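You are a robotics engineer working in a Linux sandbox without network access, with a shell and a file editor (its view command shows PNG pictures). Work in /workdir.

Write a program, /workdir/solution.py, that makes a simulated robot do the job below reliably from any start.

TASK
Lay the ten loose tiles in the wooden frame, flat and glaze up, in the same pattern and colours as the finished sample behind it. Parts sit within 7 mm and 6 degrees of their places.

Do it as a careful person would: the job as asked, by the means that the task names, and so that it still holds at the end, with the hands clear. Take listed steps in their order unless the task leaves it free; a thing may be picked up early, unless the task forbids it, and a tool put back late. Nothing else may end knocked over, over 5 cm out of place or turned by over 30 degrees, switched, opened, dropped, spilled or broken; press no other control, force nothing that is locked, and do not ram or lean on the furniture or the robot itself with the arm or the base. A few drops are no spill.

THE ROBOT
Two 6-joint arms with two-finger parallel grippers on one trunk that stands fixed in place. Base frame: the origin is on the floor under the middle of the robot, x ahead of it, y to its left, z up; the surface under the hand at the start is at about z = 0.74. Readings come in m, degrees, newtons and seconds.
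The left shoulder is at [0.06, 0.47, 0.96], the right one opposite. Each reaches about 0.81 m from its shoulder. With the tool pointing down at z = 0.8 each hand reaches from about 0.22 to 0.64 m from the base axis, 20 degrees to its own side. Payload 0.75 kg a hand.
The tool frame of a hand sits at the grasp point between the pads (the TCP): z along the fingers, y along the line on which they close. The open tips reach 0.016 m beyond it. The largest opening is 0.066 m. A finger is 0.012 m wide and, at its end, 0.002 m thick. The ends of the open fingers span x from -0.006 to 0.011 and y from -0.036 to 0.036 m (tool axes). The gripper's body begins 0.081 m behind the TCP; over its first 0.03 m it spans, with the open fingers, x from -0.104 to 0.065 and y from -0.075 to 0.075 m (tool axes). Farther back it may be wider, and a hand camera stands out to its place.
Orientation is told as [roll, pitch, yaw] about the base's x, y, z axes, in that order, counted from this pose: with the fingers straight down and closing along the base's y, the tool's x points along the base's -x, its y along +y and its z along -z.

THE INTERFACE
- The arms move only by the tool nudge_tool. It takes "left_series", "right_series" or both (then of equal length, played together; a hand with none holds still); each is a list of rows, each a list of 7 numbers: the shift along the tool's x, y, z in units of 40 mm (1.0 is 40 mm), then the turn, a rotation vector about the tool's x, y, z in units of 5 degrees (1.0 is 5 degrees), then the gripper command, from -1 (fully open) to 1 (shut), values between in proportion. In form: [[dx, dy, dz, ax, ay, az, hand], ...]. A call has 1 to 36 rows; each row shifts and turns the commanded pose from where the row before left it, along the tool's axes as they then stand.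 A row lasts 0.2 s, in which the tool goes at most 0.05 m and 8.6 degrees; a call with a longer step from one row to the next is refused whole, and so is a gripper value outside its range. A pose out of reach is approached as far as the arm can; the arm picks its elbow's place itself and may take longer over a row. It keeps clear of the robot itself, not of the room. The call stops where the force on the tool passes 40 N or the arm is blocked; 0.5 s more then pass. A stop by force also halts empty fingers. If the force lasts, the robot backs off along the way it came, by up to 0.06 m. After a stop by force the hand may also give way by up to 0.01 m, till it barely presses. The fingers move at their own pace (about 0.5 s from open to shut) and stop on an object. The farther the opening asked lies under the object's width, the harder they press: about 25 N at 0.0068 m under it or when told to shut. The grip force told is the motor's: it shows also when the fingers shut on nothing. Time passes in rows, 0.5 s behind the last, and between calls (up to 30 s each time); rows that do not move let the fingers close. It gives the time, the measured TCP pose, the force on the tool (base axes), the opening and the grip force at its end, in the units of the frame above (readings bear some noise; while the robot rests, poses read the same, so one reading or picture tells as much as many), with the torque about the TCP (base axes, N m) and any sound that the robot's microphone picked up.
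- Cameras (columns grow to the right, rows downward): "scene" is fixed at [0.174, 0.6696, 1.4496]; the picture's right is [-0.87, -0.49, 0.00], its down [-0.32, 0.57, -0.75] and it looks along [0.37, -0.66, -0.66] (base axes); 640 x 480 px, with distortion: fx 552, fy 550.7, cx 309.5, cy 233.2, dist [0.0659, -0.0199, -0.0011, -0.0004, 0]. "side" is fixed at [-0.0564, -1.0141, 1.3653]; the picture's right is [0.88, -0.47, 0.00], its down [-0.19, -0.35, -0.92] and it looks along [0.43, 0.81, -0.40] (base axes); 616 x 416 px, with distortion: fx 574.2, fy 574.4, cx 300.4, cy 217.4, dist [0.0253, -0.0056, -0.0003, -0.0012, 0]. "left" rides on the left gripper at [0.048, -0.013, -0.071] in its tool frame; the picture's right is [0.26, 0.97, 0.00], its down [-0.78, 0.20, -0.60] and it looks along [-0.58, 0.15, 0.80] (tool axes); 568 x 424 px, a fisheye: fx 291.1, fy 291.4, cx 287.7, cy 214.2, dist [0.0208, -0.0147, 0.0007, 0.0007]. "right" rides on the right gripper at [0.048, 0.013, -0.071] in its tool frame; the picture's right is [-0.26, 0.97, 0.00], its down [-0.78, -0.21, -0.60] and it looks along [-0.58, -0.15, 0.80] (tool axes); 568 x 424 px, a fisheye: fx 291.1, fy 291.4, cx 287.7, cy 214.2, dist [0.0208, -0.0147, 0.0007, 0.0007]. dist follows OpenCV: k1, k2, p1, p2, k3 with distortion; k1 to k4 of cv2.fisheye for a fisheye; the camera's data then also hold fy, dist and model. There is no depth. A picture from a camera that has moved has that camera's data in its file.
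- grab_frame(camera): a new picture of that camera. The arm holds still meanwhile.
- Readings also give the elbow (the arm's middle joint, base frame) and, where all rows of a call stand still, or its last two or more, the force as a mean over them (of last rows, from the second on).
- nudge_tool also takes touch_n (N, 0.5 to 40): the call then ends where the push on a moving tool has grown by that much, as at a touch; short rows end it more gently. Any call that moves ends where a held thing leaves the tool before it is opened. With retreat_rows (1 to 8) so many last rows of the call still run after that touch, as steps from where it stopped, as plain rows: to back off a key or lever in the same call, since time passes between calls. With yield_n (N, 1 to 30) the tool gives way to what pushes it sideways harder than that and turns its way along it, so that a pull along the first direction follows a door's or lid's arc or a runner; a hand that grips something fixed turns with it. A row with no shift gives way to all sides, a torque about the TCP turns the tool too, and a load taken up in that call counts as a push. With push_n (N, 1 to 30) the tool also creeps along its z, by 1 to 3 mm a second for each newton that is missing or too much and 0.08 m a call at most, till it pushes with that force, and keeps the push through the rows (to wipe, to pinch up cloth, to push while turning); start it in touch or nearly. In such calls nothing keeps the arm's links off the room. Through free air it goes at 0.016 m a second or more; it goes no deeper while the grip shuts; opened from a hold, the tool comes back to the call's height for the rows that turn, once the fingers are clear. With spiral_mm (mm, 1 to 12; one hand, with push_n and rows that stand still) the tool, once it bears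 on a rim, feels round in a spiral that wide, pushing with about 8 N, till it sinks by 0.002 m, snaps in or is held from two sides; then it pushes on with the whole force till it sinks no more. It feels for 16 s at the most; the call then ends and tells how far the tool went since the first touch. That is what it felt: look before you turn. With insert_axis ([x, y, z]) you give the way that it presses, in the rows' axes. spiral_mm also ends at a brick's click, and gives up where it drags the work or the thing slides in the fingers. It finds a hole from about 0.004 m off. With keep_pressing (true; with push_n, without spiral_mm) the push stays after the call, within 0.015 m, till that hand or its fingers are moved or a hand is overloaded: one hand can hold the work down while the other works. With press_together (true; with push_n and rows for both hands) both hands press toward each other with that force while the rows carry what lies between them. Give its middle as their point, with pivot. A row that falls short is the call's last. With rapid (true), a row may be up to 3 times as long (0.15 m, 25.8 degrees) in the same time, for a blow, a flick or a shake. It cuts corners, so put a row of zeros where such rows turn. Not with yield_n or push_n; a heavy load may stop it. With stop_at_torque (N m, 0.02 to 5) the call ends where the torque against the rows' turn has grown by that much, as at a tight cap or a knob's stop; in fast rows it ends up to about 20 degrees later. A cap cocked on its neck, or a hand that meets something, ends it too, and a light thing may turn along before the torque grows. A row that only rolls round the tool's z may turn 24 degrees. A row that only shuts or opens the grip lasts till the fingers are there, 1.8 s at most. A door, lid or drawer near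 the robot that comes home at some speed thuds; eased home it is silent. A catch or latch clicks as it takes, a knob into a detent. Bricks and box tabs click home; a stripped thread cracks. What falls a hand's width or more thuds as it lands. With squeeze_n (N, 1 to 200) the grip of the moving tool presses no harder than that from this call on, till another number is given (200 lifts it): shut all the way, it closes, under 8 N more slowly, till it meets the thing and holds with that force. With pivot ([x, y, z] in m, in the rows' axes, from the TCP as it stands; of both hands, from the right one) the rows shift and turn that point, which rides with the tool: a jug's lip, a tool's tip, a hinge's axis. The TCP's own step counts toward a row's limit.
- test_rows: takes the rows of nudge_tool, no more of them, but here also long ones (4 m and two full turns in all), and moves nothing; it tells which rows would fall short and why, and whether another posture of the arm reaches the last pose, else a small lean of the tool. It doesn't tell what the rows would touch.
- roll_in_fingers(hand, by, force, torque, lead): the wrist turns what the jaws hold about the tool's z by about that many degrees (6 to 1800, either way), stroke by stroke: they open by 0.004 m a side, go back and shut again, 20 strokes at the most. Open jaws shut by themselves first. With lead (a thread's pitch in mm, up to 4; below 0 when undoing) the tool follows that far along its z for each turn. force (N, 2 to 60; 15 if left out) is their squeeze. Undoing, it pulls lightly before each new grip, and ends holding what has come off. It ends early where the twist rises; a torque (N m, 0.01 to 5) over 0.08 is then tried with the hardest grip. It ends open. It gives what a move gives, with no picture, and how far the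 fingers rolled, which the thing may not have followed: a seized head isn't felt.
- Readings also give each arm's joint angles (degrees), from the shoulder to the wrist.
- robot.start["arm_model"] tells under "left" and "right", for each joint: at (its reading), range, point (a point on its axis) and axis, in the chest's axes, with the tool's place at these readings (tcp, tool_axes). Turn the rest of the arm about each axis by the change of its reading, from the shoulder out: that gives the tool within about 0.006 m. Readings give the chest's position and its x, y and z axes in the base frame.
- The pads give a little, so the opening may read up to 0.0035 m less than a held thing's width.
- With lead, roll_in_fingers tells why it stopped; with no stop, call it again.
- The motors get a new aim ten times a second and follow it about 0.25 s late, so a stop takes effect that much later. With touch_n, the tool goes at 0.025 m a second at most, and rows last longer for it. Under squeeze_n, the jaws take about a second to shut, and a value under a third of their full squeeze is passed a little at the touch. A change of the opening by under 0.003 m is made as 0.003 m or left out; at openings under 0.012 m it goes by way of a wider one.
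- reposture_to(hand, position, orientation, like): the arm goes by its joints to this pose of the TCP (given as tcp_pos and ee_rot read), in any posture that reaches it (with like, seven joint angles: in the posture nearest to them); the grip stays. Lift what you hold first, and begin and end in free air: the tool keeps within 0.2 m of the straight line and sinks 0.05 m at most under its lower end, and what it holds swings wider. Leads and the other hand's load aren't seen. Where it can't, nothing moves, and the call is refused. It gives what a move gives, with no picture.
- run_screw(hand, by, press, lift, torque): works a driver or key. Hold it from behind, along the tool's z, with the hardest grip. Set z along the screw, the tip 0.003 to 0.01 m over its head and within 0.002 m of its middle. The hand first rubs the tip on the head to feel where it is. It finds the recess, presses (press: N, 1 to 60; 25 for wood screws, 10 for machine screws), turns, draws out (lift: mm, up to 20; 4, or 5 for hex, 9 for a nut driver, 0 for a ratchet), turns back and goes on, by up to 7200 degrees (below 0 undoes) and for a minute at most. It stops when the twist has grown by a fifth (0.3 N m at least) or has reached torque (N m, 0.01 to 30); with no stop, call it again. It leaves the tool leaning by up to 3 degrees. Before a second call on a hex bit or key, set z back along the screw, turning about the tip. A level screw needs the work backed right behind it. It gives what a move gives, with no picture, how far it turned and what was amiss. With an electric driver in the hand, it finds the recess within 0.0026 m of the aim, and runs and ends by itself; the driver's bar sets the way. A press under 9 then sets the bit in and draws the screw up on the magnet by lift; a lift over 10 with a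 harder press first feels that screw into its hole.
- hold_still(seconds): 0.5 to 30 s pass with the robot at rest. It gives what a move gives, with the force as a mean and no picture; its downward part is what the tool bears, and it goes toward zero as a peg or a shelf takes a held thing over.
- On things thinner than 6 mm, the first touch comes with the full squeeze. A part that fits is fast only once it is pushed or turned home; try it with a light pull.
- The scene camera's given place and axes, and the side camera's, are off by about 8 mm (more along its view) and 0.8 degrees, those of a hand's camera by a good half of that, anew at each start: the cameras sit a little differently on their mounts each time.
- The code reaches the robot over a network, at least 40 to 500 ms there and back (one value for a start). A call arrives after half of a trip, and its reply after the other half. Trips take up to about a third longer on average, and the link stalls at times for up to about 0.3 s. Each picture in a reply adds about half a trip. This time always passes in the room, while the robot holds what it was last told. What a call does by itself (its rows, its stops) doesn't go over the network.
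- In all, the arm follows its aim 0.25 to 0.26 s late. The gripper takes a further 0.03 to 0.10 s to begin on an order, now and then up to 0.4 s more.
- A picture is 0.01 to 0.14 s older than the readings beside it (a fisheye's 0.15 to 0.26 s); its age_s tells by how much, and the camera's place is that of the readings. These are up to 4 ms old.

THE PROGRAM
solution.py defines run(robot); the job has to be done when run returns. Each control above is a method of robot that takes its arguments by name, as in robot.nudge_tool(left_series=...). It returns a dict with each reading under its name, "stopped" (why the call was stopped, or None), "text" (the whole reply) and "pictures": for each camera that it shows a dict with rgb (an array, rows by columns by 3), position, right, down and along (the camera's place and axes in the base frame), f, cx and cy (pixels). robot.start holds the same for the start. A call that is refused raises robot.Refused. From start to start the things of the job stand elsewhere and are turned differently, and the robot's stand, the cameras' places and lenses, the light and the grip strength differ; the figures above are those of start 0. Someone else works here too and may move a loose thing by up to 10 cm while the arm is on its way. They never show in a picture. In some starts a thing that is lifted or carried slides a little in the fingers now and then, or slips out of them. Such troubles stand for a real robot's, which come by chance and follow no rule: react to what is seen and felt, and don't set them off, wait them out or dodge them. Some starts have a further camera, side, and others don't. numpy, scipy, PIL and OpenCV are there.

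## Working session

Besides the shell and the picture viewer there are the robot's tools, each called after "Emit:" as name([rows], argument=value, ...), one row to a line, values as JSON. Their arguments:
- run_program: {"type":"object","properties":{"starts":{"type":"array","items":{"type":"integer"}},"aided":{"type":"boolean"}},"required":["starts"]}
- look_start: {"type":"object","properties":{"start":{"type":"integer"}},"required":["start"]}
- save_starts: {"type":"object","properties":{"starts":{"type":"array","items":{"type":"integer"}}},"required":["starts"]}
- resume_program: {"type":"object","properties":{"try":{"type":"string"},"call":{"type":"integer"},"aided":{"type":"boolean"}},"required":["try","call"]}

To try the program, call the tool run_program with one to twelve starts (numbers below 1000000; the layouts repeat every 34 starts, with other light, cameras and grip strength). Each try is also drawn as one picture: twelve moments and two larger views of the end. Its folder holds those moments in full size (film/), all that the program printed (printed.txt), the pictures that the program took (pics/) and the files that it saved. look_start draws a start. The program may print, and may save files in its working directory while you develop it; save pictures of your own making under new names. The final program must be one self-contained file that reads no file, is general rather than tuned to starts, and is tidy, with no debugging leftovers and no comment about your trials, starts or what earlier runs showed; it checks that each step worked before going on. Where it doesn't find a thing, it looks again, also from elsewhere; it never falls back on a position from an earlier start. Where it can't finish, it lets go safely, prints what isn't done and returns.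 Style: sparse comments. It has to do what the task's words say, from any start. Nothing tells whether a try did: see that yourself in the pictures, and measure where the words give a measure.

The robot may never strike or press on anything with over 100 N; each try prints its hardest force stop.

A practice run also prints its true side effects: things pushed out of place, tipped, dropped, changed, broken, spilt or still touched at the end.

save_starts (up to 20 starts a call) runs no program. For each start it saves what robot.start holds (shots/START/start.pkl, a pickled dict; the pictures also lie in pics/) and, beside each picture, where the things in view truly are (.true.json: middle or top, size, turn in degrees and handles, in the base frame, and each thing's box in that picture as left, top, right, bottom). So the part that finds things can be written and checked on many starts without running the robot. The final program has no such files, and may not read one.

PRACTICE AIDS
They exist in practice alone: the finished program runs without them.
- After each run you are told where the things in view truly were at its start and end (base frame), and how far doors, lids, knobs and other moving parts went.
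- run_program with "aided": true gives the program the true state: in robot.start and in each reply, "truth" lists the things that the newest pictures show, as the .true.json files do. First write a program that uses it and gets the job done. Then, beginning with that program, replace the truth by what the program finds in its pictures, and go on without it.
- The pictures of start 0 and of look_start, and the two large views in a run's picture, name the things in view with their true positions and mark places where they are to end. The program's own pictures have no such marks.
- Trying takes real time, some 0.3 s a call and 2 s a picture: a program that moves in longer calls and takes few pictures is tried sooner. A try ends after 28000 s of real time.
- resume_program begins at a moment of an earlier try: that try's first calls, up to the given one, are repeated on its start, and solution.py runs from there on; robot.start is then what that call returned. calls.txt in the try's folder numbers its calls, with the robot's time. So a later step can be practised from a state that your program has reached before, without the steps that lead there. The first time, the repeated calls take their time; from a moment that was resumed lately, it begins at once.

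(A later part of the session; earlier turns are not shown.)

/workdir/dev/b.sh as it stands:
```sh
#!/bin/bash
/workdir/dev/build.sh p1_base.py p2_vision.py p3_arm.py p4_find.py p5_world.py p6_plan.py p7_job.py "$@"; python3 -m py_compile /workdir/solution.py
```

View /workdir/runs/023_start39/film.png

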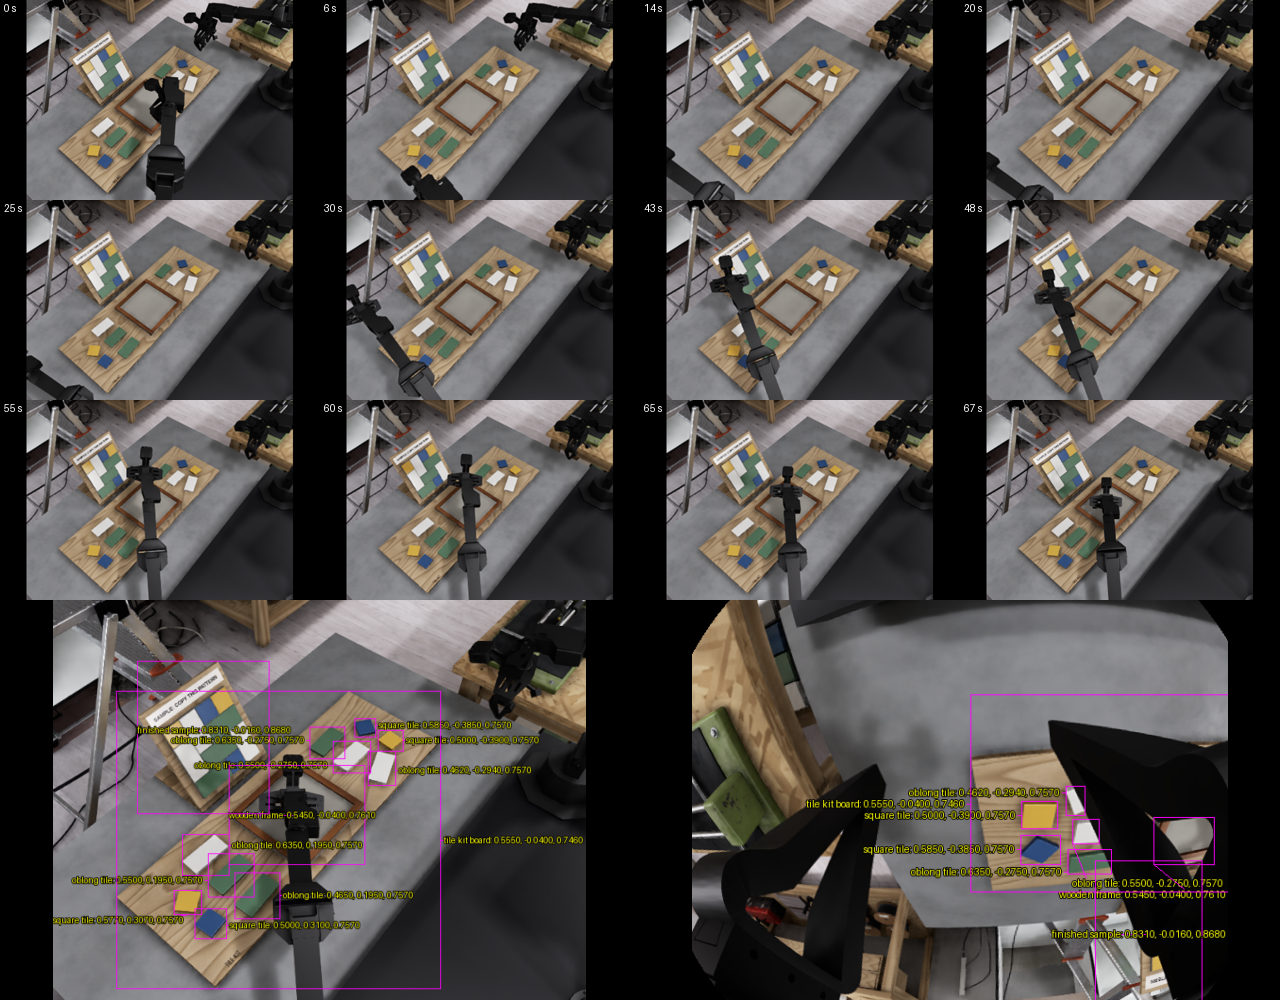

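```bash
cd /workdir/dev && ./b.sh && cat p3_arm.py
```

```text
class Friction:
    """Per joint, the reading minus the command: a usual part, a part of this posture, and one by direction."""

    DRIFT = np.array([0.05, 0.2, 0.2, 0.1, 0.1, 0.1]) * DEG
    NOISE = np.array([0.03, 0.05, 0.08, 0.45, 0.45, 0.45]) * DEG

    def __init__(self):
        self.parts = np.array([[0, 1.3, 0, 0, 0, 0], np.zeros(6), [-0.13, -0.9, -0.33, -0.25, -0.2, -0.2]]).T * DEG
        doubt = np.array([[0.05, 0.3, 0.2, 0.1, 0.1, 0.1], self.DRIFT / DEG, [0.04, 0.15, 0.1, 0.1, 0.1, 0.1]]).T * DEG
        self.doubt = doubt[:, :, None] ** 2 * np.eye(3)

    def lag(self, way, load):
        return (self.terms(way, load) * self.parts).sum(1)

    @staticmethod
    def terms(way, load):
        scale = np.array([1, load, 1, 1, 1, 1])
        return np.c_[scale, np.ones(6), way * scale]

    def travel(self, angle):
        keep = np.exp(-(angle + 0.3 * DEG) / (15 * DEG))
        self.parts[:, 1] *= keep
        self.doubt = self.doubt * np.outer([1, keep, 1], [1, keep, 1])
        self.doubt[:, 1, 1] += (1 - keep ** 2) * self.DRIFT ** 2

    def learn(self, way, load, lag, moved):
        h = self.terms(way, load)
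        pull = (self.doubt @ h[..., None])[..., 0]
        gain = pull / ((pull * h).sum(1) + self.NOISE ** 2)[:, None] * moved[:, None]
        self.parts += gain * np.clip(lag - self.lag(way, load), -DEG, DEG)[:, None]
        self.doubt -= gain[:, :, None] * pull[:, None]


class Arm:
    """One arm: its joint model, what the pictures have shown about that model's errors, and its moves."""

    # Joint offsets, camera mount shift and turn, shift of the arm's base.
    DOUBT = np.r_[np.array([1.5, 1, 1, 4, 2, 4]) * DEG, [0.005] * 3, [0.5 * DEG] * 3, 0.014, 0.014, 0.004]
    PLAY = np.r_[np.array([0.06, 0.06, 0.06, 0.15, 0.15, 0.15]) * DEG, np.zeros(9)]
    MARGIN = np.array([5, 0.7, 14, 5, 5, 5]) * DEG
    GIVE = 0.15 * DEG

    def __init__(self, robot, name):
        self.robot, self.name = robot, name
        model = robot.start["arm_model"][name]
        self.joints = [i for i, (low, high) in enumerate(model["range"]) if high > low]
        axes, chest = np.array(robot.start["chest axes"]).T, np.array(robot.start["chest position"])
        self.zero = np.array(model["at"])[self.joints] * DEG
        self.low, self.high = np.array(model["range"])[self.joints].T * DEG + [self.MARGIN, -self.MARGIN]
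        self.pivots = np.array(model["point"])[self.joints] @ axes.T + chest
        self.axes = np.array(model["axis"])[self.joints] @ axes.T
        self.axes /= np.linalg.norm(self.axes, axis=1)[:, None]
        self.home = (axes @ model["tcp"] + chest, Rotation.from_matrix(axes @ np.array(model["tool_axes"]).T).as_matrix())
        self.shoulder = self.pivots[1]
        self.side = np.sign(self.shoulder[1])
        self.hand = np.linalg.norm(self.home[0] - self.pivots[4])
        self.upper, self.fore = np.linalg.norm(np.diff(self.pivots[[1, 2, 4]], axis=0), axis=1)
        elbow = self.forward(self.high)[3][2] - self.shoulder
        self.droop = np.arccos(elbow[2] / self.upper)
        self.error, self.doubt = np.zeros(15), np.diag(self.DOUBT ** 2)
        self.friction, self.grip, self.way, self.adrift = Friction(), OPEN, np.ones(6), True
        self.read(robot.start)
        self.command, self.aim = self.q, self.forward(self.q)[:2]
        view = View(robot.start["pictures"][name])
        self.mount = (self.aim[1].T @ (view.p - self.aim[0]), self.aim[1].T @ view.R)

    def forward(self, q):
        R, t, axes, pivots = np.eye(3), np.zeros(3), [], []
        for axis, pivot, angle in zip(self.axes, self.pivots, q - self.zero):
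            axes.append(R @ axis)
            pivots.append(R @ pivot + t)
            Q = turn(axis * angle)
            t, R = t + R @ (pivot - Q @ pivot), R @ Q
        return R @ self.home[0] + t, R @ self.home[1], np.array(axes), np.array(pivots)

    def pose(self, q=None, error=None):
        """True place of TIP, true tool axes, and their Jacobian."""
        error = self.error if error is None else error
        p, R, axes, pivots = self.forward((self.q if q is None else q) + error[:6])
        p = p + R @ TIP
        return p + error[12:], R, np.vstack([np.cross(axes, p - pivots).T, axes.T])

    @property
    def tip(self):
        return self.pose()[0]

    def camera(self, error=None):
        error = self.error if error is None else error
        p, R, _ = self.pose(error=error)
        return p + R @ (self.mount[0] + error[6:9] - TIP), R @ turn(error[9:12]) @ self.mount[1]

    def camera_slope(self):
        p, R = self.camera()
        moved = [self.camera(self.error + 1e-5 * d) for d in np.eye(15)]
        return np.array([np.r_[a - p, turn_of(B @ R.T)] for a, B in moved]).T * 1e5

    def sight(self, view):
        """Put a view at the camera's modelled pose; gives the root of that pose's covariance."""
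        (p, R, _), (view.p, view.R) = self.pose(), self.camera()
        view.mask_hand(p + np.outer(np.linspace(-0.3, 0.3, 61), R[:, 1]))
        return np.c_[self.camera_slope() @ np.linalg.cholesky(self.doubt), full_root(0.0003, 0.08 * DEG)]

    def learn(self, moved, narrow=None):
        """Take over how far a picture moved the view that sight gave."""
        root = np.linalg.cholesky(self.doubt)
        self.error = self.error + root @ moved[:15]
        if narrow is not None:
            self.doubt = root @ narrow[:15] @ narrow[:15].T @ root.T

    def learn_tip(self, seen):
        """Fit the camera's mount to where it sees TIP, given in the camera's axes."""
        arm = turn(self.error[9:12]) @ self.mount[1] @ seen
        slope = np.c_[np.zeros((3, 6)), np.eye(3), np.cross(np.eye(3), arm).T, np.zeros((3, 3))]
        gain = self.doubt @ slope.T @ np.linalg.inv(slope @ self.doubt @ slope.T + np.eye(3) * 0.0004 ** 2)
        self.error = self.error + gain @ (TIP - self.mount[0] - self.error[6:9] - arm)
        self.doubt = self.doubt - gain @ slope @ self.doubt

    def read(self, state):
        """Take the joint readings, refined by the TCP's, which are rounded apart from them."""
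        self.state, self.gap = state, state[self.name + "_finger_gap"]
        q = np.array(state[self.name + "_joint angles"])[self.joints] * DEG
        R = Rotation.from_euler("xyz", state[self.name + "_ee_rot"], degrees=True).as_matrix() @ TOOL_DOWN
        p, Q, axes, pivots = self.forward(q)
        J = np.vstack([6 * np.cross(axes, p - pivots).T, axes.T])
        miss = np.r_[6 * (state[self.name + "_tcp_pos"] - p), turn_of(R @ Q.T)]
        self.q = q + np.linalg.solve(J.T @ J + np.eye(6), J.T @ miss)

    def spare(self, tip, R):
        """How much reach is left at this pose; low down, the shoulder's limit cuts it short."""
        wrist = tip - self.error[12:] - R @ (TIP + UP * self.hand) - self.shoulder
        out, up = np.linalg.norm(wrist[..., :2], axis=-1), wrist[..., 2]
        tilt = np.minimum(np.arctan2(out, up), self.droop + self.error[1])
        return self.fore - np.hypot(out - self.upper * np.sin(tilt), up - self.upper * np.cos(tilt))

    def approach(self, tip, R, q, free):
        """Set the free joints, within their limits, for the tip's place first and the tool's turn second."""
        weight = np.array([1.0] * 3 + [0.02 if len(free) > 3 else 0] * 3)
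        for _ in range(40):
            p, Q, J = self.pose(q)
            miss, joints = np.r_[tip - p, turn_of(R @ Q.T)] * weight, free
            for _ in range(2):
                A, step = J[:, joints] * weight[:, None], np.zeros(6)
                step[joints] = np.linalg.solve(A.T @ A + 1e-8 * np.eye(len(joints)), A.T @ miss)
                joints = [j for j in joints if not (q[j] <= self.low[j] and step[j] < 0 or q[j] >= self.high[j] and step[j] > 0)]
            q = np.clip(q + step * min(1, 0.4 / (np.abs(step).max() + 1e-12)), self.low, self.high)
            if np.abs(step).max() < 1e-4:
                break
        return q

    def postures(self, tip, R):
        """The joint readings, for either bend of the wrist, that truly give this pose."""
        wrist = tip - R @ (TIP + UP * self.hand) - self.shoulder - self.error[12:]
        q = np.array([-self.side * bearing(wrist), 35 * DEG, 80 * DEG, 0, 0, 0]) - self.error[:6]
        for _ in range(12):
            _, _, axes, pivots = self.forward(q + self.error[:6])
            J = np.cross(axes[:3], pivots[4] - pivots[:3]).T
            step = np.linalg.solve(J.T @ J + 1e-7 * np.eye(3), J.T @ (wrist + self.shoulder - pivots[4]))
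            q[:3] += step * min(1, 0.5 / (np.abs(step).max() + 1e-12))
            q[2] = max(q[2], self.low[2])
        _, Q, axes, _ = self.forward(q + self.error[:6])
        side = np.cross(axes[3], axes[4])
        basis = np.array([axes[3], axes[4], side]).T
        M = basis.T @ R @ Q.T @ basis
        found = []
        for sign in (1, -1):
            bend = [np.arctan2(sign * M[1, 0], -sign * M[2, 0]), sign * np.arccos(np.clip(M[0, 0], -1, 1)),
                    np.arctan2(sign * M[0, 1], sign * M[0, 2])]
            goal = self.approach(tip, R, wrap(q + np.r_[0, 0, 0, bend]), list(range(6)))
            p, Q1, _ = self.pose(goal)
            if np.linalg.norm(p - tip) < 0.001 and np.linalg.norm(turn_of(Q1 @ R.T)) < 2 * DEG:
                found.append(goal)
        return found

    def route(self, tip, R, start, step=0.025):
        """Joint targets that take the tip along a straight line while the tool turns as evenly as it can to R."""
        p, R0, _ = self.pose(start)
        swing, options = turn_of(R @ R0.T), []
        for goal in self.postures(tip, R):
            n = int(max(np.linalg.norm(tip - p) / step, np.abs(goal - start).max() / (8 * DEG))) + 1
            path, q, worst = [], start, 0
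            for s in np.arange(1, n) / n:
                Q = turn(swing * s) @ R0
                q = self.approach(p + (tip - p) * s, Q, np.r_[q[:3], start[3] + (goal[3] - start[3]) * s, q[4:]], [0, 1, 2, 4, 5])
                worst = max(worst, np.linalg.norm(turn_of(self.pose(q)[1] @ Q.T)))
                path.append(q)
            if np.abs(q - goal).max() > 40 * DEG:
                path = [self.approach(p + (tip - p) * s, R, start + (goal - start) * s, [0, 1, 2]) for s in np.arange(1, n) / n]
                worst += 60 * DEG
            options.append((worst + 0.03 * np.abs(goal - start).max() + 0.3 * max(abs(goal[3]) - 100 * DEG, 0), path + [goal]))
        if not options:
            raise Upset("out of reach")
        return min(options, key=lambda option: option[0])[1]

    def line(self, tip, step=0.006):
        """Joint targets for a short straight move with the wrist at rest, as its joints stick and slip."""
        p, R, _ = self.pose()
        n = int(np.linalg.norm(tip - p) / step) + 1
        return [self.approach(p + (tip - p) * k / n, R, self.q, [0, 1, 2]) for k in range(1, n + 1)]

    def send(self, commands):
        """Play joint commands as rows of tool steps, splitting any that are too long."""
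        squeeze = float(np.clip(1 - 2 * self.grip / OPEN, -1, 1))
        rows = []
        for command in commands:
            (p, R), (p1, R1) = self.aim, self.forward(command)[:2]
            spin = turn_of(R.T @ R1)
            n = int(max(np.linalg.norm(p1 - p) / 0.045, np.linalg.norm(spin) / (8 * DEG))) + 1
            for _ in range(n):
                rows.append([*map(float, np.r_[R.T @ (p1 - p) / 0.04, spin / (5 * DEG)] / n), squeeze])
                R = R @ turn(spin / n)
            self.command, self.aim = command, (p1, R1)
        for first in range(0, len(rows), 36):
            self.read(self.robot.nudge_tool(**{self.name + "_series": rows[first:first + 36]}))
            if self.state["stopped"] or "out of reach" in self.state["text"]:
                self.command, self.aim, self.adrift = self.q, self.forward(self.q)[:2], True
                raise Upset(self.state["stopped"] or "the arm fell short")

    def anchor(self):
        """At the start and after a stop the commanded pose is unknown; a move to the present pose makes it known again."""
        pose = [self.state[self.name + key] for key in ("_tcp_pos", "_ee_rot", "_joint angles")]
        self.adrift = False
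        self.read(self.robot.reposture_to(hand=self.name, position=pose[0], orientation=pose[1], like=pose[2]))
        self.command, self.aim = self.q, self.forward(self.q)[:2]

    def load(self, q):
        return np.linalg.norm((self.forward(q)[3][4] - self.shoulder)[:2]) / 0.55

    def trail(self):
        """How far the joints trail their commands; the stiff first one by no more than its friction, so that no push builds up."""
        lag = self.q - self.command
        lag[0] = np.clip(lag[0], self.friction.lag(1, 1)[0] - self.GIVE, self.friction.lag(-1, 1)[0] + self.GIVE)
        return lag

    def follow(self, path, free=True):
        """Run through joint targets, leading each joint by its friction, and learn that friction in free air."""
        travel = np.abs(path - self.q).max(0)
        self.friction.travel(travel[:3].max())
        self.doubt = self.doubt + np.diag(self.PLAY ** 2) * min(1, 0.1 + travel.max() / (20 * DEG))
        commands, before, lag, moved = [], self.q, self.trail(), np.zeros(6, bool)
        goes_on = travel < (0 if free else 1.5 * DEG)
        for q in path:
            moves = np.abs(q - before) > 0.03 * DEG
            goes_on &= ~moves | (np.sign(q - before) == self.way)
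            self.way, moved = np.where(moves, np.sign(q - before), self.way), moved | moves
            lag = np.where(moves & ~goes_on, self.friction.lag(self.way, self.load(q)), lag)
            commands.append(q - lag)
            before = np.where(moves, q, before)
        self.send(commands + commands[-1:])
        if free:
            self.friction.learn(self.way, self.load(self.q), self.q - self.command, moved)

    def fingers(self, opening):
        """Ease off whatever the hand presses on, then open or shut it."""
        if np.abs(self.q - self.command - self.trail()).max() > 0.1 * DEG:
            self.send([self.q - self.trail()])
        self.grip = opening
        self.send([self.command])
```

```bash
cd /workdir/dev && cat p1_base.py && cat p6_plan.py
```

```text
import collections
import functools
import itertools

import cv2
import numpy as np
from scipy.optimize import linear_sum_assignment
from scipy.spatial.transform import Rotation

DEG = np.pi / 180
UP, LEVEL = np.array([0.0, 0.0, 1.0]), np.array([1.0, 1.0, 0.0])
CORNERS = np.array(list(itertools.product((-1, 1), repeat=3)))

# The kit, in metres.
TABLE_Z, BOARD_Z, FLOOR_Z, RAIL_Z = 0.740, 0.752, 0.764, 0.771
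BOARD_HALF = np.array([0.16, 0.44, 0.006])
FRAME_OUT, FRAME_IN = 0.122, 0.1049
TILES, CELLS, PITCH, WIDTH, THICK = 10, 4, 0.052, 0.050, 0.010
COLOURS = ("white", "yellow", "green", "blue")
PAINT = {  # top face, side face
    "wood": [(190, 163, 122), (130, 105, 75)],
    "rail": [(135, 78, 45), (80, 45, 25)],
    "floor": [(145, 143, 138), (100, 98, 95)],
    "white": [(232, 232, 229), (182, 180, 176)],
    "yellow": [(215, 172, 55), (170, 128, 42)],
    "green": [(88, 135, 98), (52, 80, 57)],
    "blue": [(48, 80, 140), (33, 46, 82)],
}
GLAZES = np.array([[0.16, 0.68], [-0.22, 0.04], [-0.30, -0.48]])  # chroma of the colours after white
WOOD = np.array([0.115, 0.22])
SAMPLE_SLOPE, SAMPLE_Z = 60 * DEG, 0.862
# A tile is laid within TIGHT, left alone within LOOSE, and has to be within LIMIT.
TIGHT, LOOSE, LIMIT = (0.0048, 3 * DEG), (0.006, 4.8 * DEG), (0.007, 6 * DEG)

# The hand, in its tool frame. TIP lies between the fingers' lowest corners when the tool leans.
TIP = np.array([0.0098, 0.0, 0.0157])
TOOL_DOWN = np.diag([-1.0, 1.0, -1.0])
OPEN, RELEASE = 0.066, 0.058
CARRY_Z = 0.803


class Upset(Exception):
    """A step did not go as planned; the job looks again and plans anew."""


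class Stuck(Exception):
    """The job cannot be finished."""


def turn(v):
    return cv2.Rodrigues(np.asarray(v, float))[0]


def turn_of(R):
    return Rotation.from_matrix(R).as_rotvec()


def about_z(a):
    return Rotation.from_rotvec(np.multiply.outer(a, UP)).as_matrix() if np.ndim(a) else turn([0, 0, a])


def heading(a):
    return np.array([np.cos(a), np.sin(a), 0.0])


def bearing(v):
    return np.arctan2(v[1], v[0])


def wrap(a, period=2 * np.pi):
    return (a + period / 2) % period - period / 2


def leaning(azimuth, lean):
    """Tool axes with the fingers leaning out toward azimuth and closing on a level line."""
    return about_z(azimuth) @ turn([0, -lean, 0]) @ TOOL_DOWN


def flat_root(shift, spin):
    """Root of the pose covariance of a thing that lies flat."""
    return np.eye(6)[:, [0, 1, 5]] * [shift, shift, spin]


def full_root(shift, spin):
    return np.diag([shift] * 3 + [spin] * 3)


@functools.cache
def hand_points(opening, pitch=0.0015):
    """Points on the fingers and on the gripper's body, in tool axes from TIP."""
    fingers = [(x, side * (opening / 2 + y), 0.016 - back)
               for back in np.r_[0:0.015:pitch, 0.015:0.06:4 * pitch] for side in (1, -1)
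               for x in (-0.1 * back, 0.0105 + 0.29 * back) for y in (0, 0.0015 + 0.23 * back)]
    ends = [(x, side * (opening / 2 + 0.0015), 0.016) for x in np.arange(pitch / 2, 0.01, pitch / 2) for side in (1, -1)]
    body = [(x, y, -0.081) for x in (-0.104, 0.065) for y in np.linspace(-0.075, 0.075, 7)]
    return np.array(fingers + ends + body) - TIP


def gaps(points, boxes):
    """For each box (middle, axes, half sizes), how far each point stays beside or above it."""
    out = np.ones((len(boxes), *points.shape[:-1]))
    for i, (p, R, half) in enumerate(boxes):
        x, y, z = np.moveaxis((points - p) @ R, -1, 0)
        out[i] = np.maximum(np.maximum(np.abs(x) - half[0], np.abs(y) - half[1]), z - half[2])
    return out


def clearance(points, boxes):
    """The least gap of each set of points to the boxes."""
    return gaps(points, boxes).min(axis=(0, -1), initial=1)


class Body:
    """A rigid thing made of boxes, each (middle, half sizes, paint) in the thing's own axes."""

    def __init__(self, p, yaw, parts):
        self.p, self.R, self.parts = np.array(p, float), about_z(yaw), parts
        self.carrier, self.fit, self.shown, self.missed = None, 0.0, 0, 0
        self.found = self.flat = True

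    @property
    def yaw(self):
        return bearing(self.R[:, 0])

    @property
    def tilt(self):
        return np.arccos(min(self.R[2, 2], 1))

    def local(self, points):
        return (points - self.p) @ self.R

    def place(self, points):
        return self.p + points @ self.R.T

    def boxes(self):
        return [(self.place(middle), self.R, half) for middle, half, _ in self.parts]


class Tile(Body):
    def __init__(self, p, yaw, colour, cells):
        self.cells, self.hues, self.votes = cells, np.zeros(len(COLOURS)), 0.0
        self.half = np.array([WIDTH + (cells - 1) * PITCH, WIDTH, THICK]) / 2
        super().__init__(p, yaw, [(np.zeros(3), self.half, colour)])
        self.period = cells * np.pi / 2
        self.corners = CORNERS * self.half
        ring = self.corners[[0, 2, 6, 4, 0]] * LEVEL
        self.rim = np.vstack([np.linspace(a, b, round(np.abs(a - b).max() / 0.005), False) for a, b in zip(ring, ring[1:])])

    @property
    def colour(self):
        return self.parts[0][2]

    def become(self, seen):
        self.p, self.R, self.flat, self.carrier, self.found, self.missed = seen.p, seen.R, seen.flat, seen.carrier, True, 0

    def paint(self, hues):
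        """Glare only ever pales a glaze, so the strongest hue seen counts."""
        self.hues = np.maximum(self.hues, hues)
        self.parts = [(np.zeros(3), self.half, COLOURS[self.hues.argmax()])]


class Frame(Body):
    def __init__(self, p, yaw):
        backer, rail, band = (FLOOR_Z - BOARD_Z) / 2, (RAIL_Z - FLOOR_Z) / 2, (FRAME_OUT - FRAME_IN) / 2
        parts = [(-UP * backer, np.array([FRAME_OUT, FRAME_OUT, backer]), "floor")]
        for k in range(4):
            half = [FRAME_OUT, band, rail] if k % 2 else [band, FRAME_OUT, rail]
            parts.append((heading(k * np.pi / 2) * (FRAME_IN + band) + UP * rail, np.array(half), "rail"))
        super().__init__([*p[:2], FLOOR_Z], yaw, parts)


class Slot:
    """A tile's place in the pattern, in the frame's axes."""

    def __init__(self, cells, colour, tile):
        self.spots = np.array([divmod(cell, CELLS) for cell in cells])
        self.cells, self.colour = len(cells), colour
        self.middle = np.r_[((CELLS - 1) / 2 - self.spots.mean(0)) * PITCH, THICK / 2]
        self.half = np.r_[WIDTH + np.ptp(self.spots, axis=0) * PITCH, THICK] / 2
        self.yaw = np.pi / 2 if self.half[1] > self.half[0] else 0.0
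        self.tile, self.done, self.tries, self.widened = tile, False, 0, []

    def __str__(self):
        return "the %s tile at row %d, column %d" % (self.colour, *self.spots[0] + 1)

    def borders(self, other, way):
        """Whether the other slot lies right beside this one, that way."""
        return other is not self and any((spot == other.spots).all(1).any() for spot in self.spots - np.round(way[:2]))
Grasp = collections.namedtuple("Grasp", "cost arm tile point axes opening")
Push = collections.namedtuple("Push", "cost arm tile contact normal way end axes standoff")
Landing = collections.namedtuple("Landing", "cost place R lined")

ROOM = 0.0019
PACK = 0.0024
ABREAST = 0.04
STEEPEST = 47 * DEG
SLACK = 0.003
MARGINS = (0.003, 0.0015, 0.0)


@functools.cache
def shoves(cells):
    """Straight pushes with one point, in a tile's axes: contacts, normals, ways, and the tile's pose after each mm."""
    half = Tile(np.zeros(3), 0, "white", cells).half
    rays = []
    for k, slant in itertools.product(range(4), np.arange(-20, 21, 10) * DEG):
        normal, along = heading(k * np.pi / 2), heading((k + 1) * np.pi / 2)
        n = int((np.abs(along) @ half - 0.0065) / 0.003)
        rays += [(along * 0.003 * i - normal * half, normal, heading(k * np.pi / 2 + slant)) for i in range(-n, n + 1)]
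    contacts, normals, ways = map(np.array, zip(*rays))
    gyration = 0.5 * half @ half
    shift, spin, poses = np.zeros_like(ways), np.zeros(len(ways)), []
    for _ in range(23):
        lever, normal = (np.einsum("nij,nj->ni", about_z(spin), v) for v in (contacts, normals))
        inertia = gyration + (lever ** 2).sum(1)
        step = (gyration * ways + lever * (lever * ways).sum(1)[:, None]) / inertia[:, None]
        shift, spin = shift + 0.001 * step, spin + 0.001 * np.cross(lever, ways)[:, 2] / inertia
        poses.append(np.c_[shift, spin, (step * normal).sum(1) > np.cos(30 * DEG) * np.linalg.norm(step, axis=1)])
    poses = np.stack(poses, 1)
    return contacts, normals, ways, poses[..., :3], poses[..., 3], np.logical_and.accumulate(poses[..., 4] > 0, axis=1)


def nose(R, depth, normal):
    """Where the shut fingers meet a tile's side, level from TIP, with TIP that deep under the tile's top."""
    points = hand_points(0) @ R.T
    low = points[points[:, 2] < max(depth - 0.0005, 0.001)]
    return low[low @ normal > (low @ normal).max() - 0.0007].mean(0) * LEVEL


def far_grip(tile):
    """How far behind its middle a tile may be gripped."""
    return 0.034 if tile.cells == 2 else 0.011


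def push_cost(short):
    return np.minimum(short / 0.003, 1 + short / 0.02)


class Planner:
    """Chooses grasps, places to let go and pushes, within the arms' reach and clear of other things."""

    def __init__(self, world, arms, slots):
        self.world, self.arms, self.slots, self.arm = world, arms, slots, None
        self.rng = np.random.default_rng(0)
        self.assign()

    def shortfall(self, arm, slot):
        """How far short of its slot this arm would have to let a tile go."""
        frame, shorts = self.world.frame, np.arange(0, 0.3, 0.002)
        best = shorts[-1]
        for azimuth in frame.yaw + slot.yaw + np.arange(0, 6, slot.cells * np.pi / 2):
            tips = frame.place(slot.middle - np.outer(shorts, [1, 0, 0])) - heading(azimuth) * far_grip(slot)
            best = shorts[arm.spare(tips, leaning(azimuth, STEEPEST)) > SLACK].min(initial=best)
        return best

    def assign(self):
        """Give each slot a tile, and order the slots so that the arm nearest the hardest one packs away from itself."""
        tiles, frame = self.world.tiles, self.world.frame
        nearest = [np.argmin([np.linalg.norm(arm.shoulder - tile.p) for arm in self.arms]) for tile in tiles]
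        short = np.array([[self.shortfall(arm, slot) for arm in self.arms] for slot in self.slots])
        other = np.array([[100 * (slot.cells != tile.cells) + 10 * (slot.colour != tile.colour)
                           + 0.05 * np.linalg.norm(frame.place(slot.middle) - tile.p) ** 2 for tile in tiles] for slot in self.slots])
        for i, j in zip(*linear_sum_assignment(short[:, nearest] + other)):
            self.slots[i].tile = tiles[j]
        waiting, self.slots = [self.slots[i] for i in np.argsort(-short.min(1), kind="stable")], []
        self.packing = np.array([[1, 0, 0], [0, -1 if waiting[0].middle[1] > 0 else 1, 0]])
        while waiting:
            self.slots.append(next(slot for slot in waiting
                                   if not any(slot.borders(other, way) for other in waiting for way in self.packing)))
            waiting.remove(self.slots[-1])

    def rooms(self, slot, place):
        """Places round this one for a slot's tile, and how far it stays from each nearby wall there."""
        frame, steps = self.world.frame, np.arange(-0.008, 0.0081, 0.0005)
        places = place + np.c_[grid(steps, steps), np.zeros(len(steps) ** 2)] @ frame.R.T
        rims = places[:, None] + slot.tile.rim @ about_z(frame.yaw + slot.yaw).T - UP * 0.003
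        walls = self.world.walls(slot.tile, FLOOR_Z)
        return places, gaps(rims, [box for box, gap in zip(walls, gaps(rims[len(rims) // 2], walls)) if gap.min() < 0.014]).min(-1)

    def berth(self, slot):
        """The place to lower a slot's tile into that best keeps off its neighbours, and the room left there."""
        middle = self.world.frame.place(slot.middle)
        places, room = self.rooms(slot, middle)
        best = ((np.exp(-room / 0.00055) + 0.3 * np.exp(-room / 0.002)).sum(0) + 1200 * ((places - middle) ** 2).sum(1)).argmin()
        return places[best], room[:, best].min(initial=0.01)

    def home(self, slot):
        """A slot's middle, packed toward the tiles laid before so as to leave room for those to come."""
        ways = [way for way in self.packing if any(slot.borders(other, -way) for other in self.slots)]
        return self.world.frame.place(slot.middle + sum(way * min(self.play(slot, way) - 0.001, PACK) for way in ways))

    def snug(self, arm, slot, landing, hold):
        """The landing after sliding the lowered tile toward its home, as far as room and reach allow."""
        frame, home = self.world.frame, self.home(slot)
        if not landing.lined or np.linalg.norm(home - landing.place) > ABREAST:
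            return landing
        places, room = self.rooms(slot, landing.place)
        short = np.abs((places - home) @ frame.R).sum(1) + 0.3 * np.linalg.norm(places - landing.place, axis=1)
        short += 3 * np.maximum(0.0004 - room, 0).sum(0) + (arm.spare(places - landing.R @ hold[0] + UP * 0.005, landing.R) < 0.001)
        return landing._replace(place=places[short.argmin()])

    def lack(self, arm, tile, places, yaws):
        """How much reach and finger room this arm lacks to grasp a tile that lies flat at these poses."""
        boxes, best = self.world.walls(tile, BOARD_Z), np.full(len(places), np.inf)
        for way in np.arange(0, 6, tile.period):
            spins = about_z(yaws + way)
            tips, R = places - spins[:, :, 0] * far_grip(tile), spins @ leaning(0, STEEPEST)
            lack = np.maximum(SLACK + 0.005 - arm.spare(tips, R), 0)
            near = lack < 0.02
            room = clearance(tips[near, None] + hand_points(0.061, 0.005) @ R[near].transpose(0, 2, 1), boxes)
            lack[near] += 3 * np.maximum(0.004 - room, 0)
            best = np.minimum(best, lack + 0.03 * ~near)
        return best

    def spots(self, slot):
        """Where a slot's tile may be let go, with the cost of finishing from there: in its slot, short of it, or for the other arm."""
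        world, frame, tile = self.world, self.world.frame, slot.tile
        (berth, room), shorts = self.berth(slot), np.arange(0, 0.16, 0.002)
        line, yaw = berth - np.outer(shorts, frame.R[:, 0]), frame.yaw + slot.yaw
        free = clearance(line[:, None] + tile.rim @ about_z(yaw).T, world.walls(tile, FLOOR_Z)) > min(room, 0.0015) - 0.0012
        free = np.logical_and.accumulate(free | (shorts == 0))
        places, yaws, costs, lined = line[free], np.full(free.sum(), yaw), push_cost(shorts[free]), free.sum()
        aside = grid(np.arange(-0.09, 0.07, 0.02), np.arange(-0.33, 0.34, 0.02))
        aside = frame.place(np.c_[aside, np.zeros(len(aside))])
        aside[:, 2] = world.level(aside) + THICK / 2
        for yaw, level in itertools.product(frame.yaw + np.arange(0, tile.period, np.pi / 2), (BOARD_Z, FLOOR_Z)):
            rims = aside[:, None] + tile.rim @ about_z(yaw).T
            free = (world.level(rims) == level).all(1) & (clearance(rims, world.walls(tile, level)) > 0.004)
            free &= gaps(rims - UP * 0.02, world.walls(tile, level)[1:]).min(axis=(0, 2)) > 0.012
            places, yaws, costs = np.r_[places, aside[free]], np.r_[yaws, [yaw] * free.sum()], np.r_[costs, [12] * free.sum()]
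        for arm in self.arms:
            onward = 2.6 + push_cost(self.shortfall(arm, slot)) + np.linalg.norm(places - berth, axis=1)
            better = np.flatnonzero(onward < costs)
            if len(better):
                better = better[self.lack(arm, tile, places[better], yaws[better]) == 0]
                costs[better] = onward[better]
        return places, yaws, costs, lined

    def landing(self, arm, tile, hold, spots, now, slack):
        """The best of the spots that the arm reaches with the tile held so, turning little from the tool axes now."""
        places, yaws, costs, lined = spots
        options = []
        for way in np.arange(0, 6, tile.period):
            R = about_z(yaws + way) @ hold[1].T
            spare = arm.spare(places - R @ hold[0] + UP * 0.005, R)
            swing = np.arccos(np.clip(((R * now).sum((1, 2)) - 1) / 2, -1, 1))
            cost = costs + 0.1 * swing + 0.5 * np.clip(1 - spare / 0.025, 0, 1) + np.where(spare < slack, np.inf, 0)
            options.append(Landing(cost.min(), places[cost.argmin()], R[cost.argmin()], cost.argmin() < lined))
        return min(options, key=lambda option: option.cost)

    def grasps(self, tile, margin):
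        boxes = self.world.boxes(tile)
        backs = np.array([0, 0.4, 0.7, 1] if tile.cells == 2 else [0, 0.5, 1]) * far_grip(tile)
        backs = backs if tile.flat else np.r_[backs, -backs[1:], 1.3 * backs[-1]]
        for arm, way, lean, back in itertools.product(self.arms, np.arange(0, 6, tile.period), np.linspace(23 * DEG, STEEPEST, 5), backs):
            point, axes = UP * max(0.003 - margin, 0) * 0.7 - heading(way) * back, leaning(way, lean)
            tip, R = tile.place(point), tile.R @ axes
            spare = arm.spare(tip, R)
            if spare < SLACK:
                continue
            rooms = clearance(tip + np.array([hand_points(o) for o in (WIDTH, 0.057, 0.061, OPEN)]) @ R.T, boxes)
            room, opening = max((min(room, rooms[0], (o - WIDTH) / 2, 0.004), o) for room, o in zip(rooms[1:], (0.057, 0.061, OPEN)))
            if room >= margin:
                cost = (0.2 * ((lean - 32 * DEG) / (15 * DEG)) ** 2 + 0.3 * (back / far_grip(tile)) ** 2 + 300 * (0.004 - room)
                        + 0.3 * max(1 - spare / 0.025, 0) + 10 * (OPEN - opening))
                yield Grasp(cost, arm, tile, point, axes, opening)

    def transfer(self, slot, margin):
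        """The grasp from which the tile gets into its slot most easily."""
        tile, spots, options = slot.tile, self.spots(slot), []
        for grasp in self.grasps(tile, margin):
            hold = -grasp.point @ grasp.axes, grasp.axes.T
            landing = self.landing(grasp.arm, tile, hold, spots, tile.R @ grasp.axes, SLACK)
            options.append((grasp._replace(cost=grasp.cost + landing.cost + self.jitter(slot)), landing, hold))
        for grasp, landing, hold in sorted(options, key=lambda option: option[0].cost):
            if (grasp.cost < np.inf and grasp.arm.postures(tile.place(grasp.point), tile.R @ grasp.axes)
                    and grasp.arm.postures(landing.place - landing.R @ hold[0] + UP * 0.005, landing.R)):
                return grasp
        return None

    def jitter(self, slot):
        """Varies the choice once a slot has taken many tries."""
        return 0.1 * max(slot.tries - 4, 0) * self.rng.random()

    def stance(self, tile, contact, normal, way, length, margin):
        """The best way for shut fingers to make this push, given in the tile's axes, or None."""
        boxes, options = self.world.boxes(tile), []
        depth = 0.0026 + 0.7 * margin
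        touch = tile.place(contact + UP * THICK / 2) - UP * depth
        normal, direction = heading(bearing(tile.R @ normal)), heading(bearing(tile.R @ way))
        for arm, swing, lean in itertools.product(self.arms, np.arange(-75, 76, 25) * DEG, np.array([5, 15, 26, 37, 47, 54]) * DEG):
            R = leaning(bearing(touch - arm.shoulder) + swing, lean)
            if arm.spare(touch + direction * length, R) < SLACK - 0.012:
                continue
            shallow, ahead, deep = (nose(R, depth + d, normal) for d in (-0.0015, 0, 0.0015))
            track = touch - ahead + np.outer([-0.007, -0.004, -0.002, length / 2, length], direction)
            spare = arm.spare(track, R).min()
            if spare < SLACK:
                continue
            rooms = clearance(track[:, None] + hand_points(0) @ R.T, boxes)
            room, standoff = max((min(rooms[i:].min(), standoff, 0.004), standoff) for i, standoff in enumerate((0.007, 0.004, 0.002)))
            if room >= margin:
                cost = (80 * np.linalg.norm(deep - shallow) + 300 * (0.004 - room) + 0.4 * max(1 - spare / 0.04, 0) + 0.4 * (lean > STEEPEST)
                        + (0.2 * np.linalg.norm(turn_of(R @ arm.pose()[1].T)) if arm is self.arm else 0.5 + 0.1 * abs(swing)))
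                end = self.world.frame.local(touch + direction * length)
                options.append(Push(cost, arm, tile, tile.local(touch), normal @ tile.R, direction @ tile.R, end, R, standoff))
        return next((push for push in sorted(options, key=lambda push: push.cost) if push.arm.postures(touch, push.axes)), None)

    def shove(self, tile, error, margin, care=1.0):
        """The push that most lessens error(places, yaws) without running the tile into anything; less care lets it rub along."""
        contacts, normals, ways, shifts, spins, sticks = shoves(tile.cells)
        now = error(tile.p[None], np.array([tile.yaw]))[0]
        steps = np.array([1, 2, 3, 4, 5, 7, 9, 11, 13, 16, 19, 22])
        places, yaws = tile.place(shifts[:, steps]), tile.yaw + spins[:, steps]
        walls, outline = self.world.walls(tile, tile.p[2] - THICK / 2), tile.rim[::5] - UP * 0.02
        walls = [box for box, gap in zip(walls, gaps(tile.place(tile.rim), walls)) if gap.min() < 0.04]
        room = clearance(places.reshape(-1, 1, 3) + outline @ about_z(yaws.ravel()).transpose(0, 2, 1), walls).reshape(yaws.shape)
        squeeze = np.maximum.accumulate(np.maximum(min(clearance(tile.place(outline), walls), 0) - room, 0), axis=1)
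        cost = error(places.reshape(-1, 3), yaws.ravel()).reshape(yaws.shape) + 2 * care * squeeze + 0.00002 * steps
        cost = np.where(sticks[:, steps] & (squeeze < 0.0025), cost, np.inf) + 0.01 * (1 - (ways * normals).sum(1))[:, None]
        refused = []
        for i, j in zip(*np.unravel_index(np.argsort(cost, axis=None), cost.shape)):
            if cost[i, j] > now - care * min(0.25 * now, 0.004) or len(refused) > 30:
                return None
            length = 0.001 * (steps[j] + 1)
            if not any(np.linalg.norm(contacts[i] - contact) < 0.007 and length > 0.6 * other for contact, other in refused):
                push = self.stance(tile, contacts[i], normals[i], ways[i], length, margin)
                if push:
                    return push
                refused.append((contacts[i], length))
        return None

    def play(self, slot, way):
        """How far a slot's tile can go that way before its row is packed against the rail."""
        beyond = [self.play(other, way) + PITCH - WIDTH for other in self.slots if slot.borders(other, way)]
        return min(beyond, default=FRAME_IN - (CELLS * PITCH - PITCH + WIDTH) / 2)

    def widen(self, slot, berth, margin):
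        """A push that moves a laid neighbour out of a slot that is too tight."""
        frame, options = self.world.frame, []
        middle = frame.local(berth)
        for axis in (0, 1):
            faces, found = [FRAME_IN - sign * middle[axis] for sign in (1, -1)], []
            for sign, other in itertools.product((1, -1), self.slots):
                way = sign * np.eye(3)[axis]
                if other.done and slot.borders(other, way):
                    rim = frame.local(other.tile.place(other.tile.rim))
                    face = ((rim - middle) @ way)[np.abs(rim - middle)[:, 1 - axis] < slot.half[1 - axis] + 0.002].min(initial=1)
                    gain = (other.middle - middle) @ way - other.half[axis] + min(self.play(other, way), 0.004) - face
                    faces.append(face)
                    found += [(gain, other.tile, way)] * (slot.widened.count(other.tile) < 2)
            lack = ROOM + slot.half[axis] - min(faces)
            options += [(min(gain, 2 * lack + 0.002), tile, way) for gain, tile, way in found if lack > 0]
        for gain, tile, way in sorted(options, key=lambda option: -option[0]):
            if gain < 0.0012:
                break
            normal = np.round(way @ frame.R.T @ tile.R)
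            across = np.cross(UP, normal)
            within = np.abs(np.cross(UP, way)) @ slot.half
            for edge in (0.011, 0.018, 0.025):
                aside = np.clip(0, *(tile.local(berth) @ across + np.array([edge - within, within - edge])))
                push = self.stance(tile, across * aside - normal * tile.half, normal, normal, gain + 0.0005, margin)
                if push:
                    slot.widened.append(tile)
                    return push
        return None

    def downhill(self, tile, goal, extra, margin):
        """A push on the raised side of a propped tile, on to the goal and that much farther, as far as there is room."""
        normals = [heading(k * np.pi / 2) for k in range(4)]
        normals.sort(key=lambda normal: tile.R[2] @ (normal * tile.half) - 0.5 * np.clip(tile.local(goal) @ normal, -0.01, 0.01))
        for normal in normals[:2]:
            way, front = heading(bearing(tile.R @ normal)), tile.rim[tile.rim @ normal > (tile.rim @ normal).max() - 1e-6]
            runs = np.linspace(0, np.clip((goal - tile.p) @ way, 0, 0.02) + extra, 20)
            room = clearance(tile.place(front) - UP * 0.02 + runs[:, None, None] * way, self.world.walls(tile, self.world.level(tile.p)))
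            length = runs[np.logical_and.accumulate(room > min(room[0], 0) - 0.004)][-1]
            push = self.stance(tile, -normal * tile.half, normal, normal, length, margin)
            if push:
                return push
        return None

    def progress(self, slot, margin):
        """The grasp or push that brings a slot's tile nearer to its place, or None."""
        frame, tile = self.world.frame, slot.tile
        (berth, room), (off, turned) = self.berth(slot), self.world.misfit(slot)
        goal, care = self.home(slot) if off < ABREAST else berth, 1.0 if margin else 0.3

        def error(places, yaws):
            spin = np.abs(wrap(yaws - frame.yaw - slot.yaw, tile.period))
            return np.abs((places - goal) @ frame.R[:, :2]).sum(1) + 0.8 * care * spin * np.linalg.norm(tile.half)

        if room < ROOM and off > 0.02 and len(slot.widened) < 5 and (push := self.widen(slot, berth, margin)):
            return push
        if not tile.flat and off < 0.018 and turned < 15 * DEG and slot.tries % 5:
            if push := self.downhill(tile, berth, 0.003 + turned * tile.half[0], margin):
                return push
        grasp = self.transfer(slot, margin)
        if tile.flat and tile.carrier is frame:
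            cost = push_cost(error(tile.p[None], np.array([tile.yaw]))[0])
            if (grasp is None or cost < 2 + grasp.cost - self.jitter(slot)) and (push := self.shove(tile, error, margin, care)):
                return push
        return grasp

    def dislodge(self, slot, margin):
        """A push that makes a tile easier to grasp, or None; near its slot only one that makes it easy."""
        def lack(places, yaws):
            least = np.min([self.lack(arm, tile, places, yaws) for arm in self.arms], axis=0)
            return least if self.world.misfit(slot)[0] > ABREAST else 0.02 * (least > 0)

        tile = slot.tile
        return self.shove(tile, lack, margin) if tile.flat else self.downhill(tile, tile.p, 0.015, margin)

    def next_move(self, slot):
        """The move with the most room for the fingers; None if there is none, or no easy one for a tile that is nearly in place."""
        if self.world.seated(slot, *LOOSE):
            return self.progress(slot, MARGINS[0])
        options = list(itertools.product((self.progress, self.dislodge), MARGINS))
        if slot.tries % 6 == 0:
            options.sort(key=lambda option: -option[1])
        return next(filter(None, (move(slot, margin) for move, margin in options)), None)
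```

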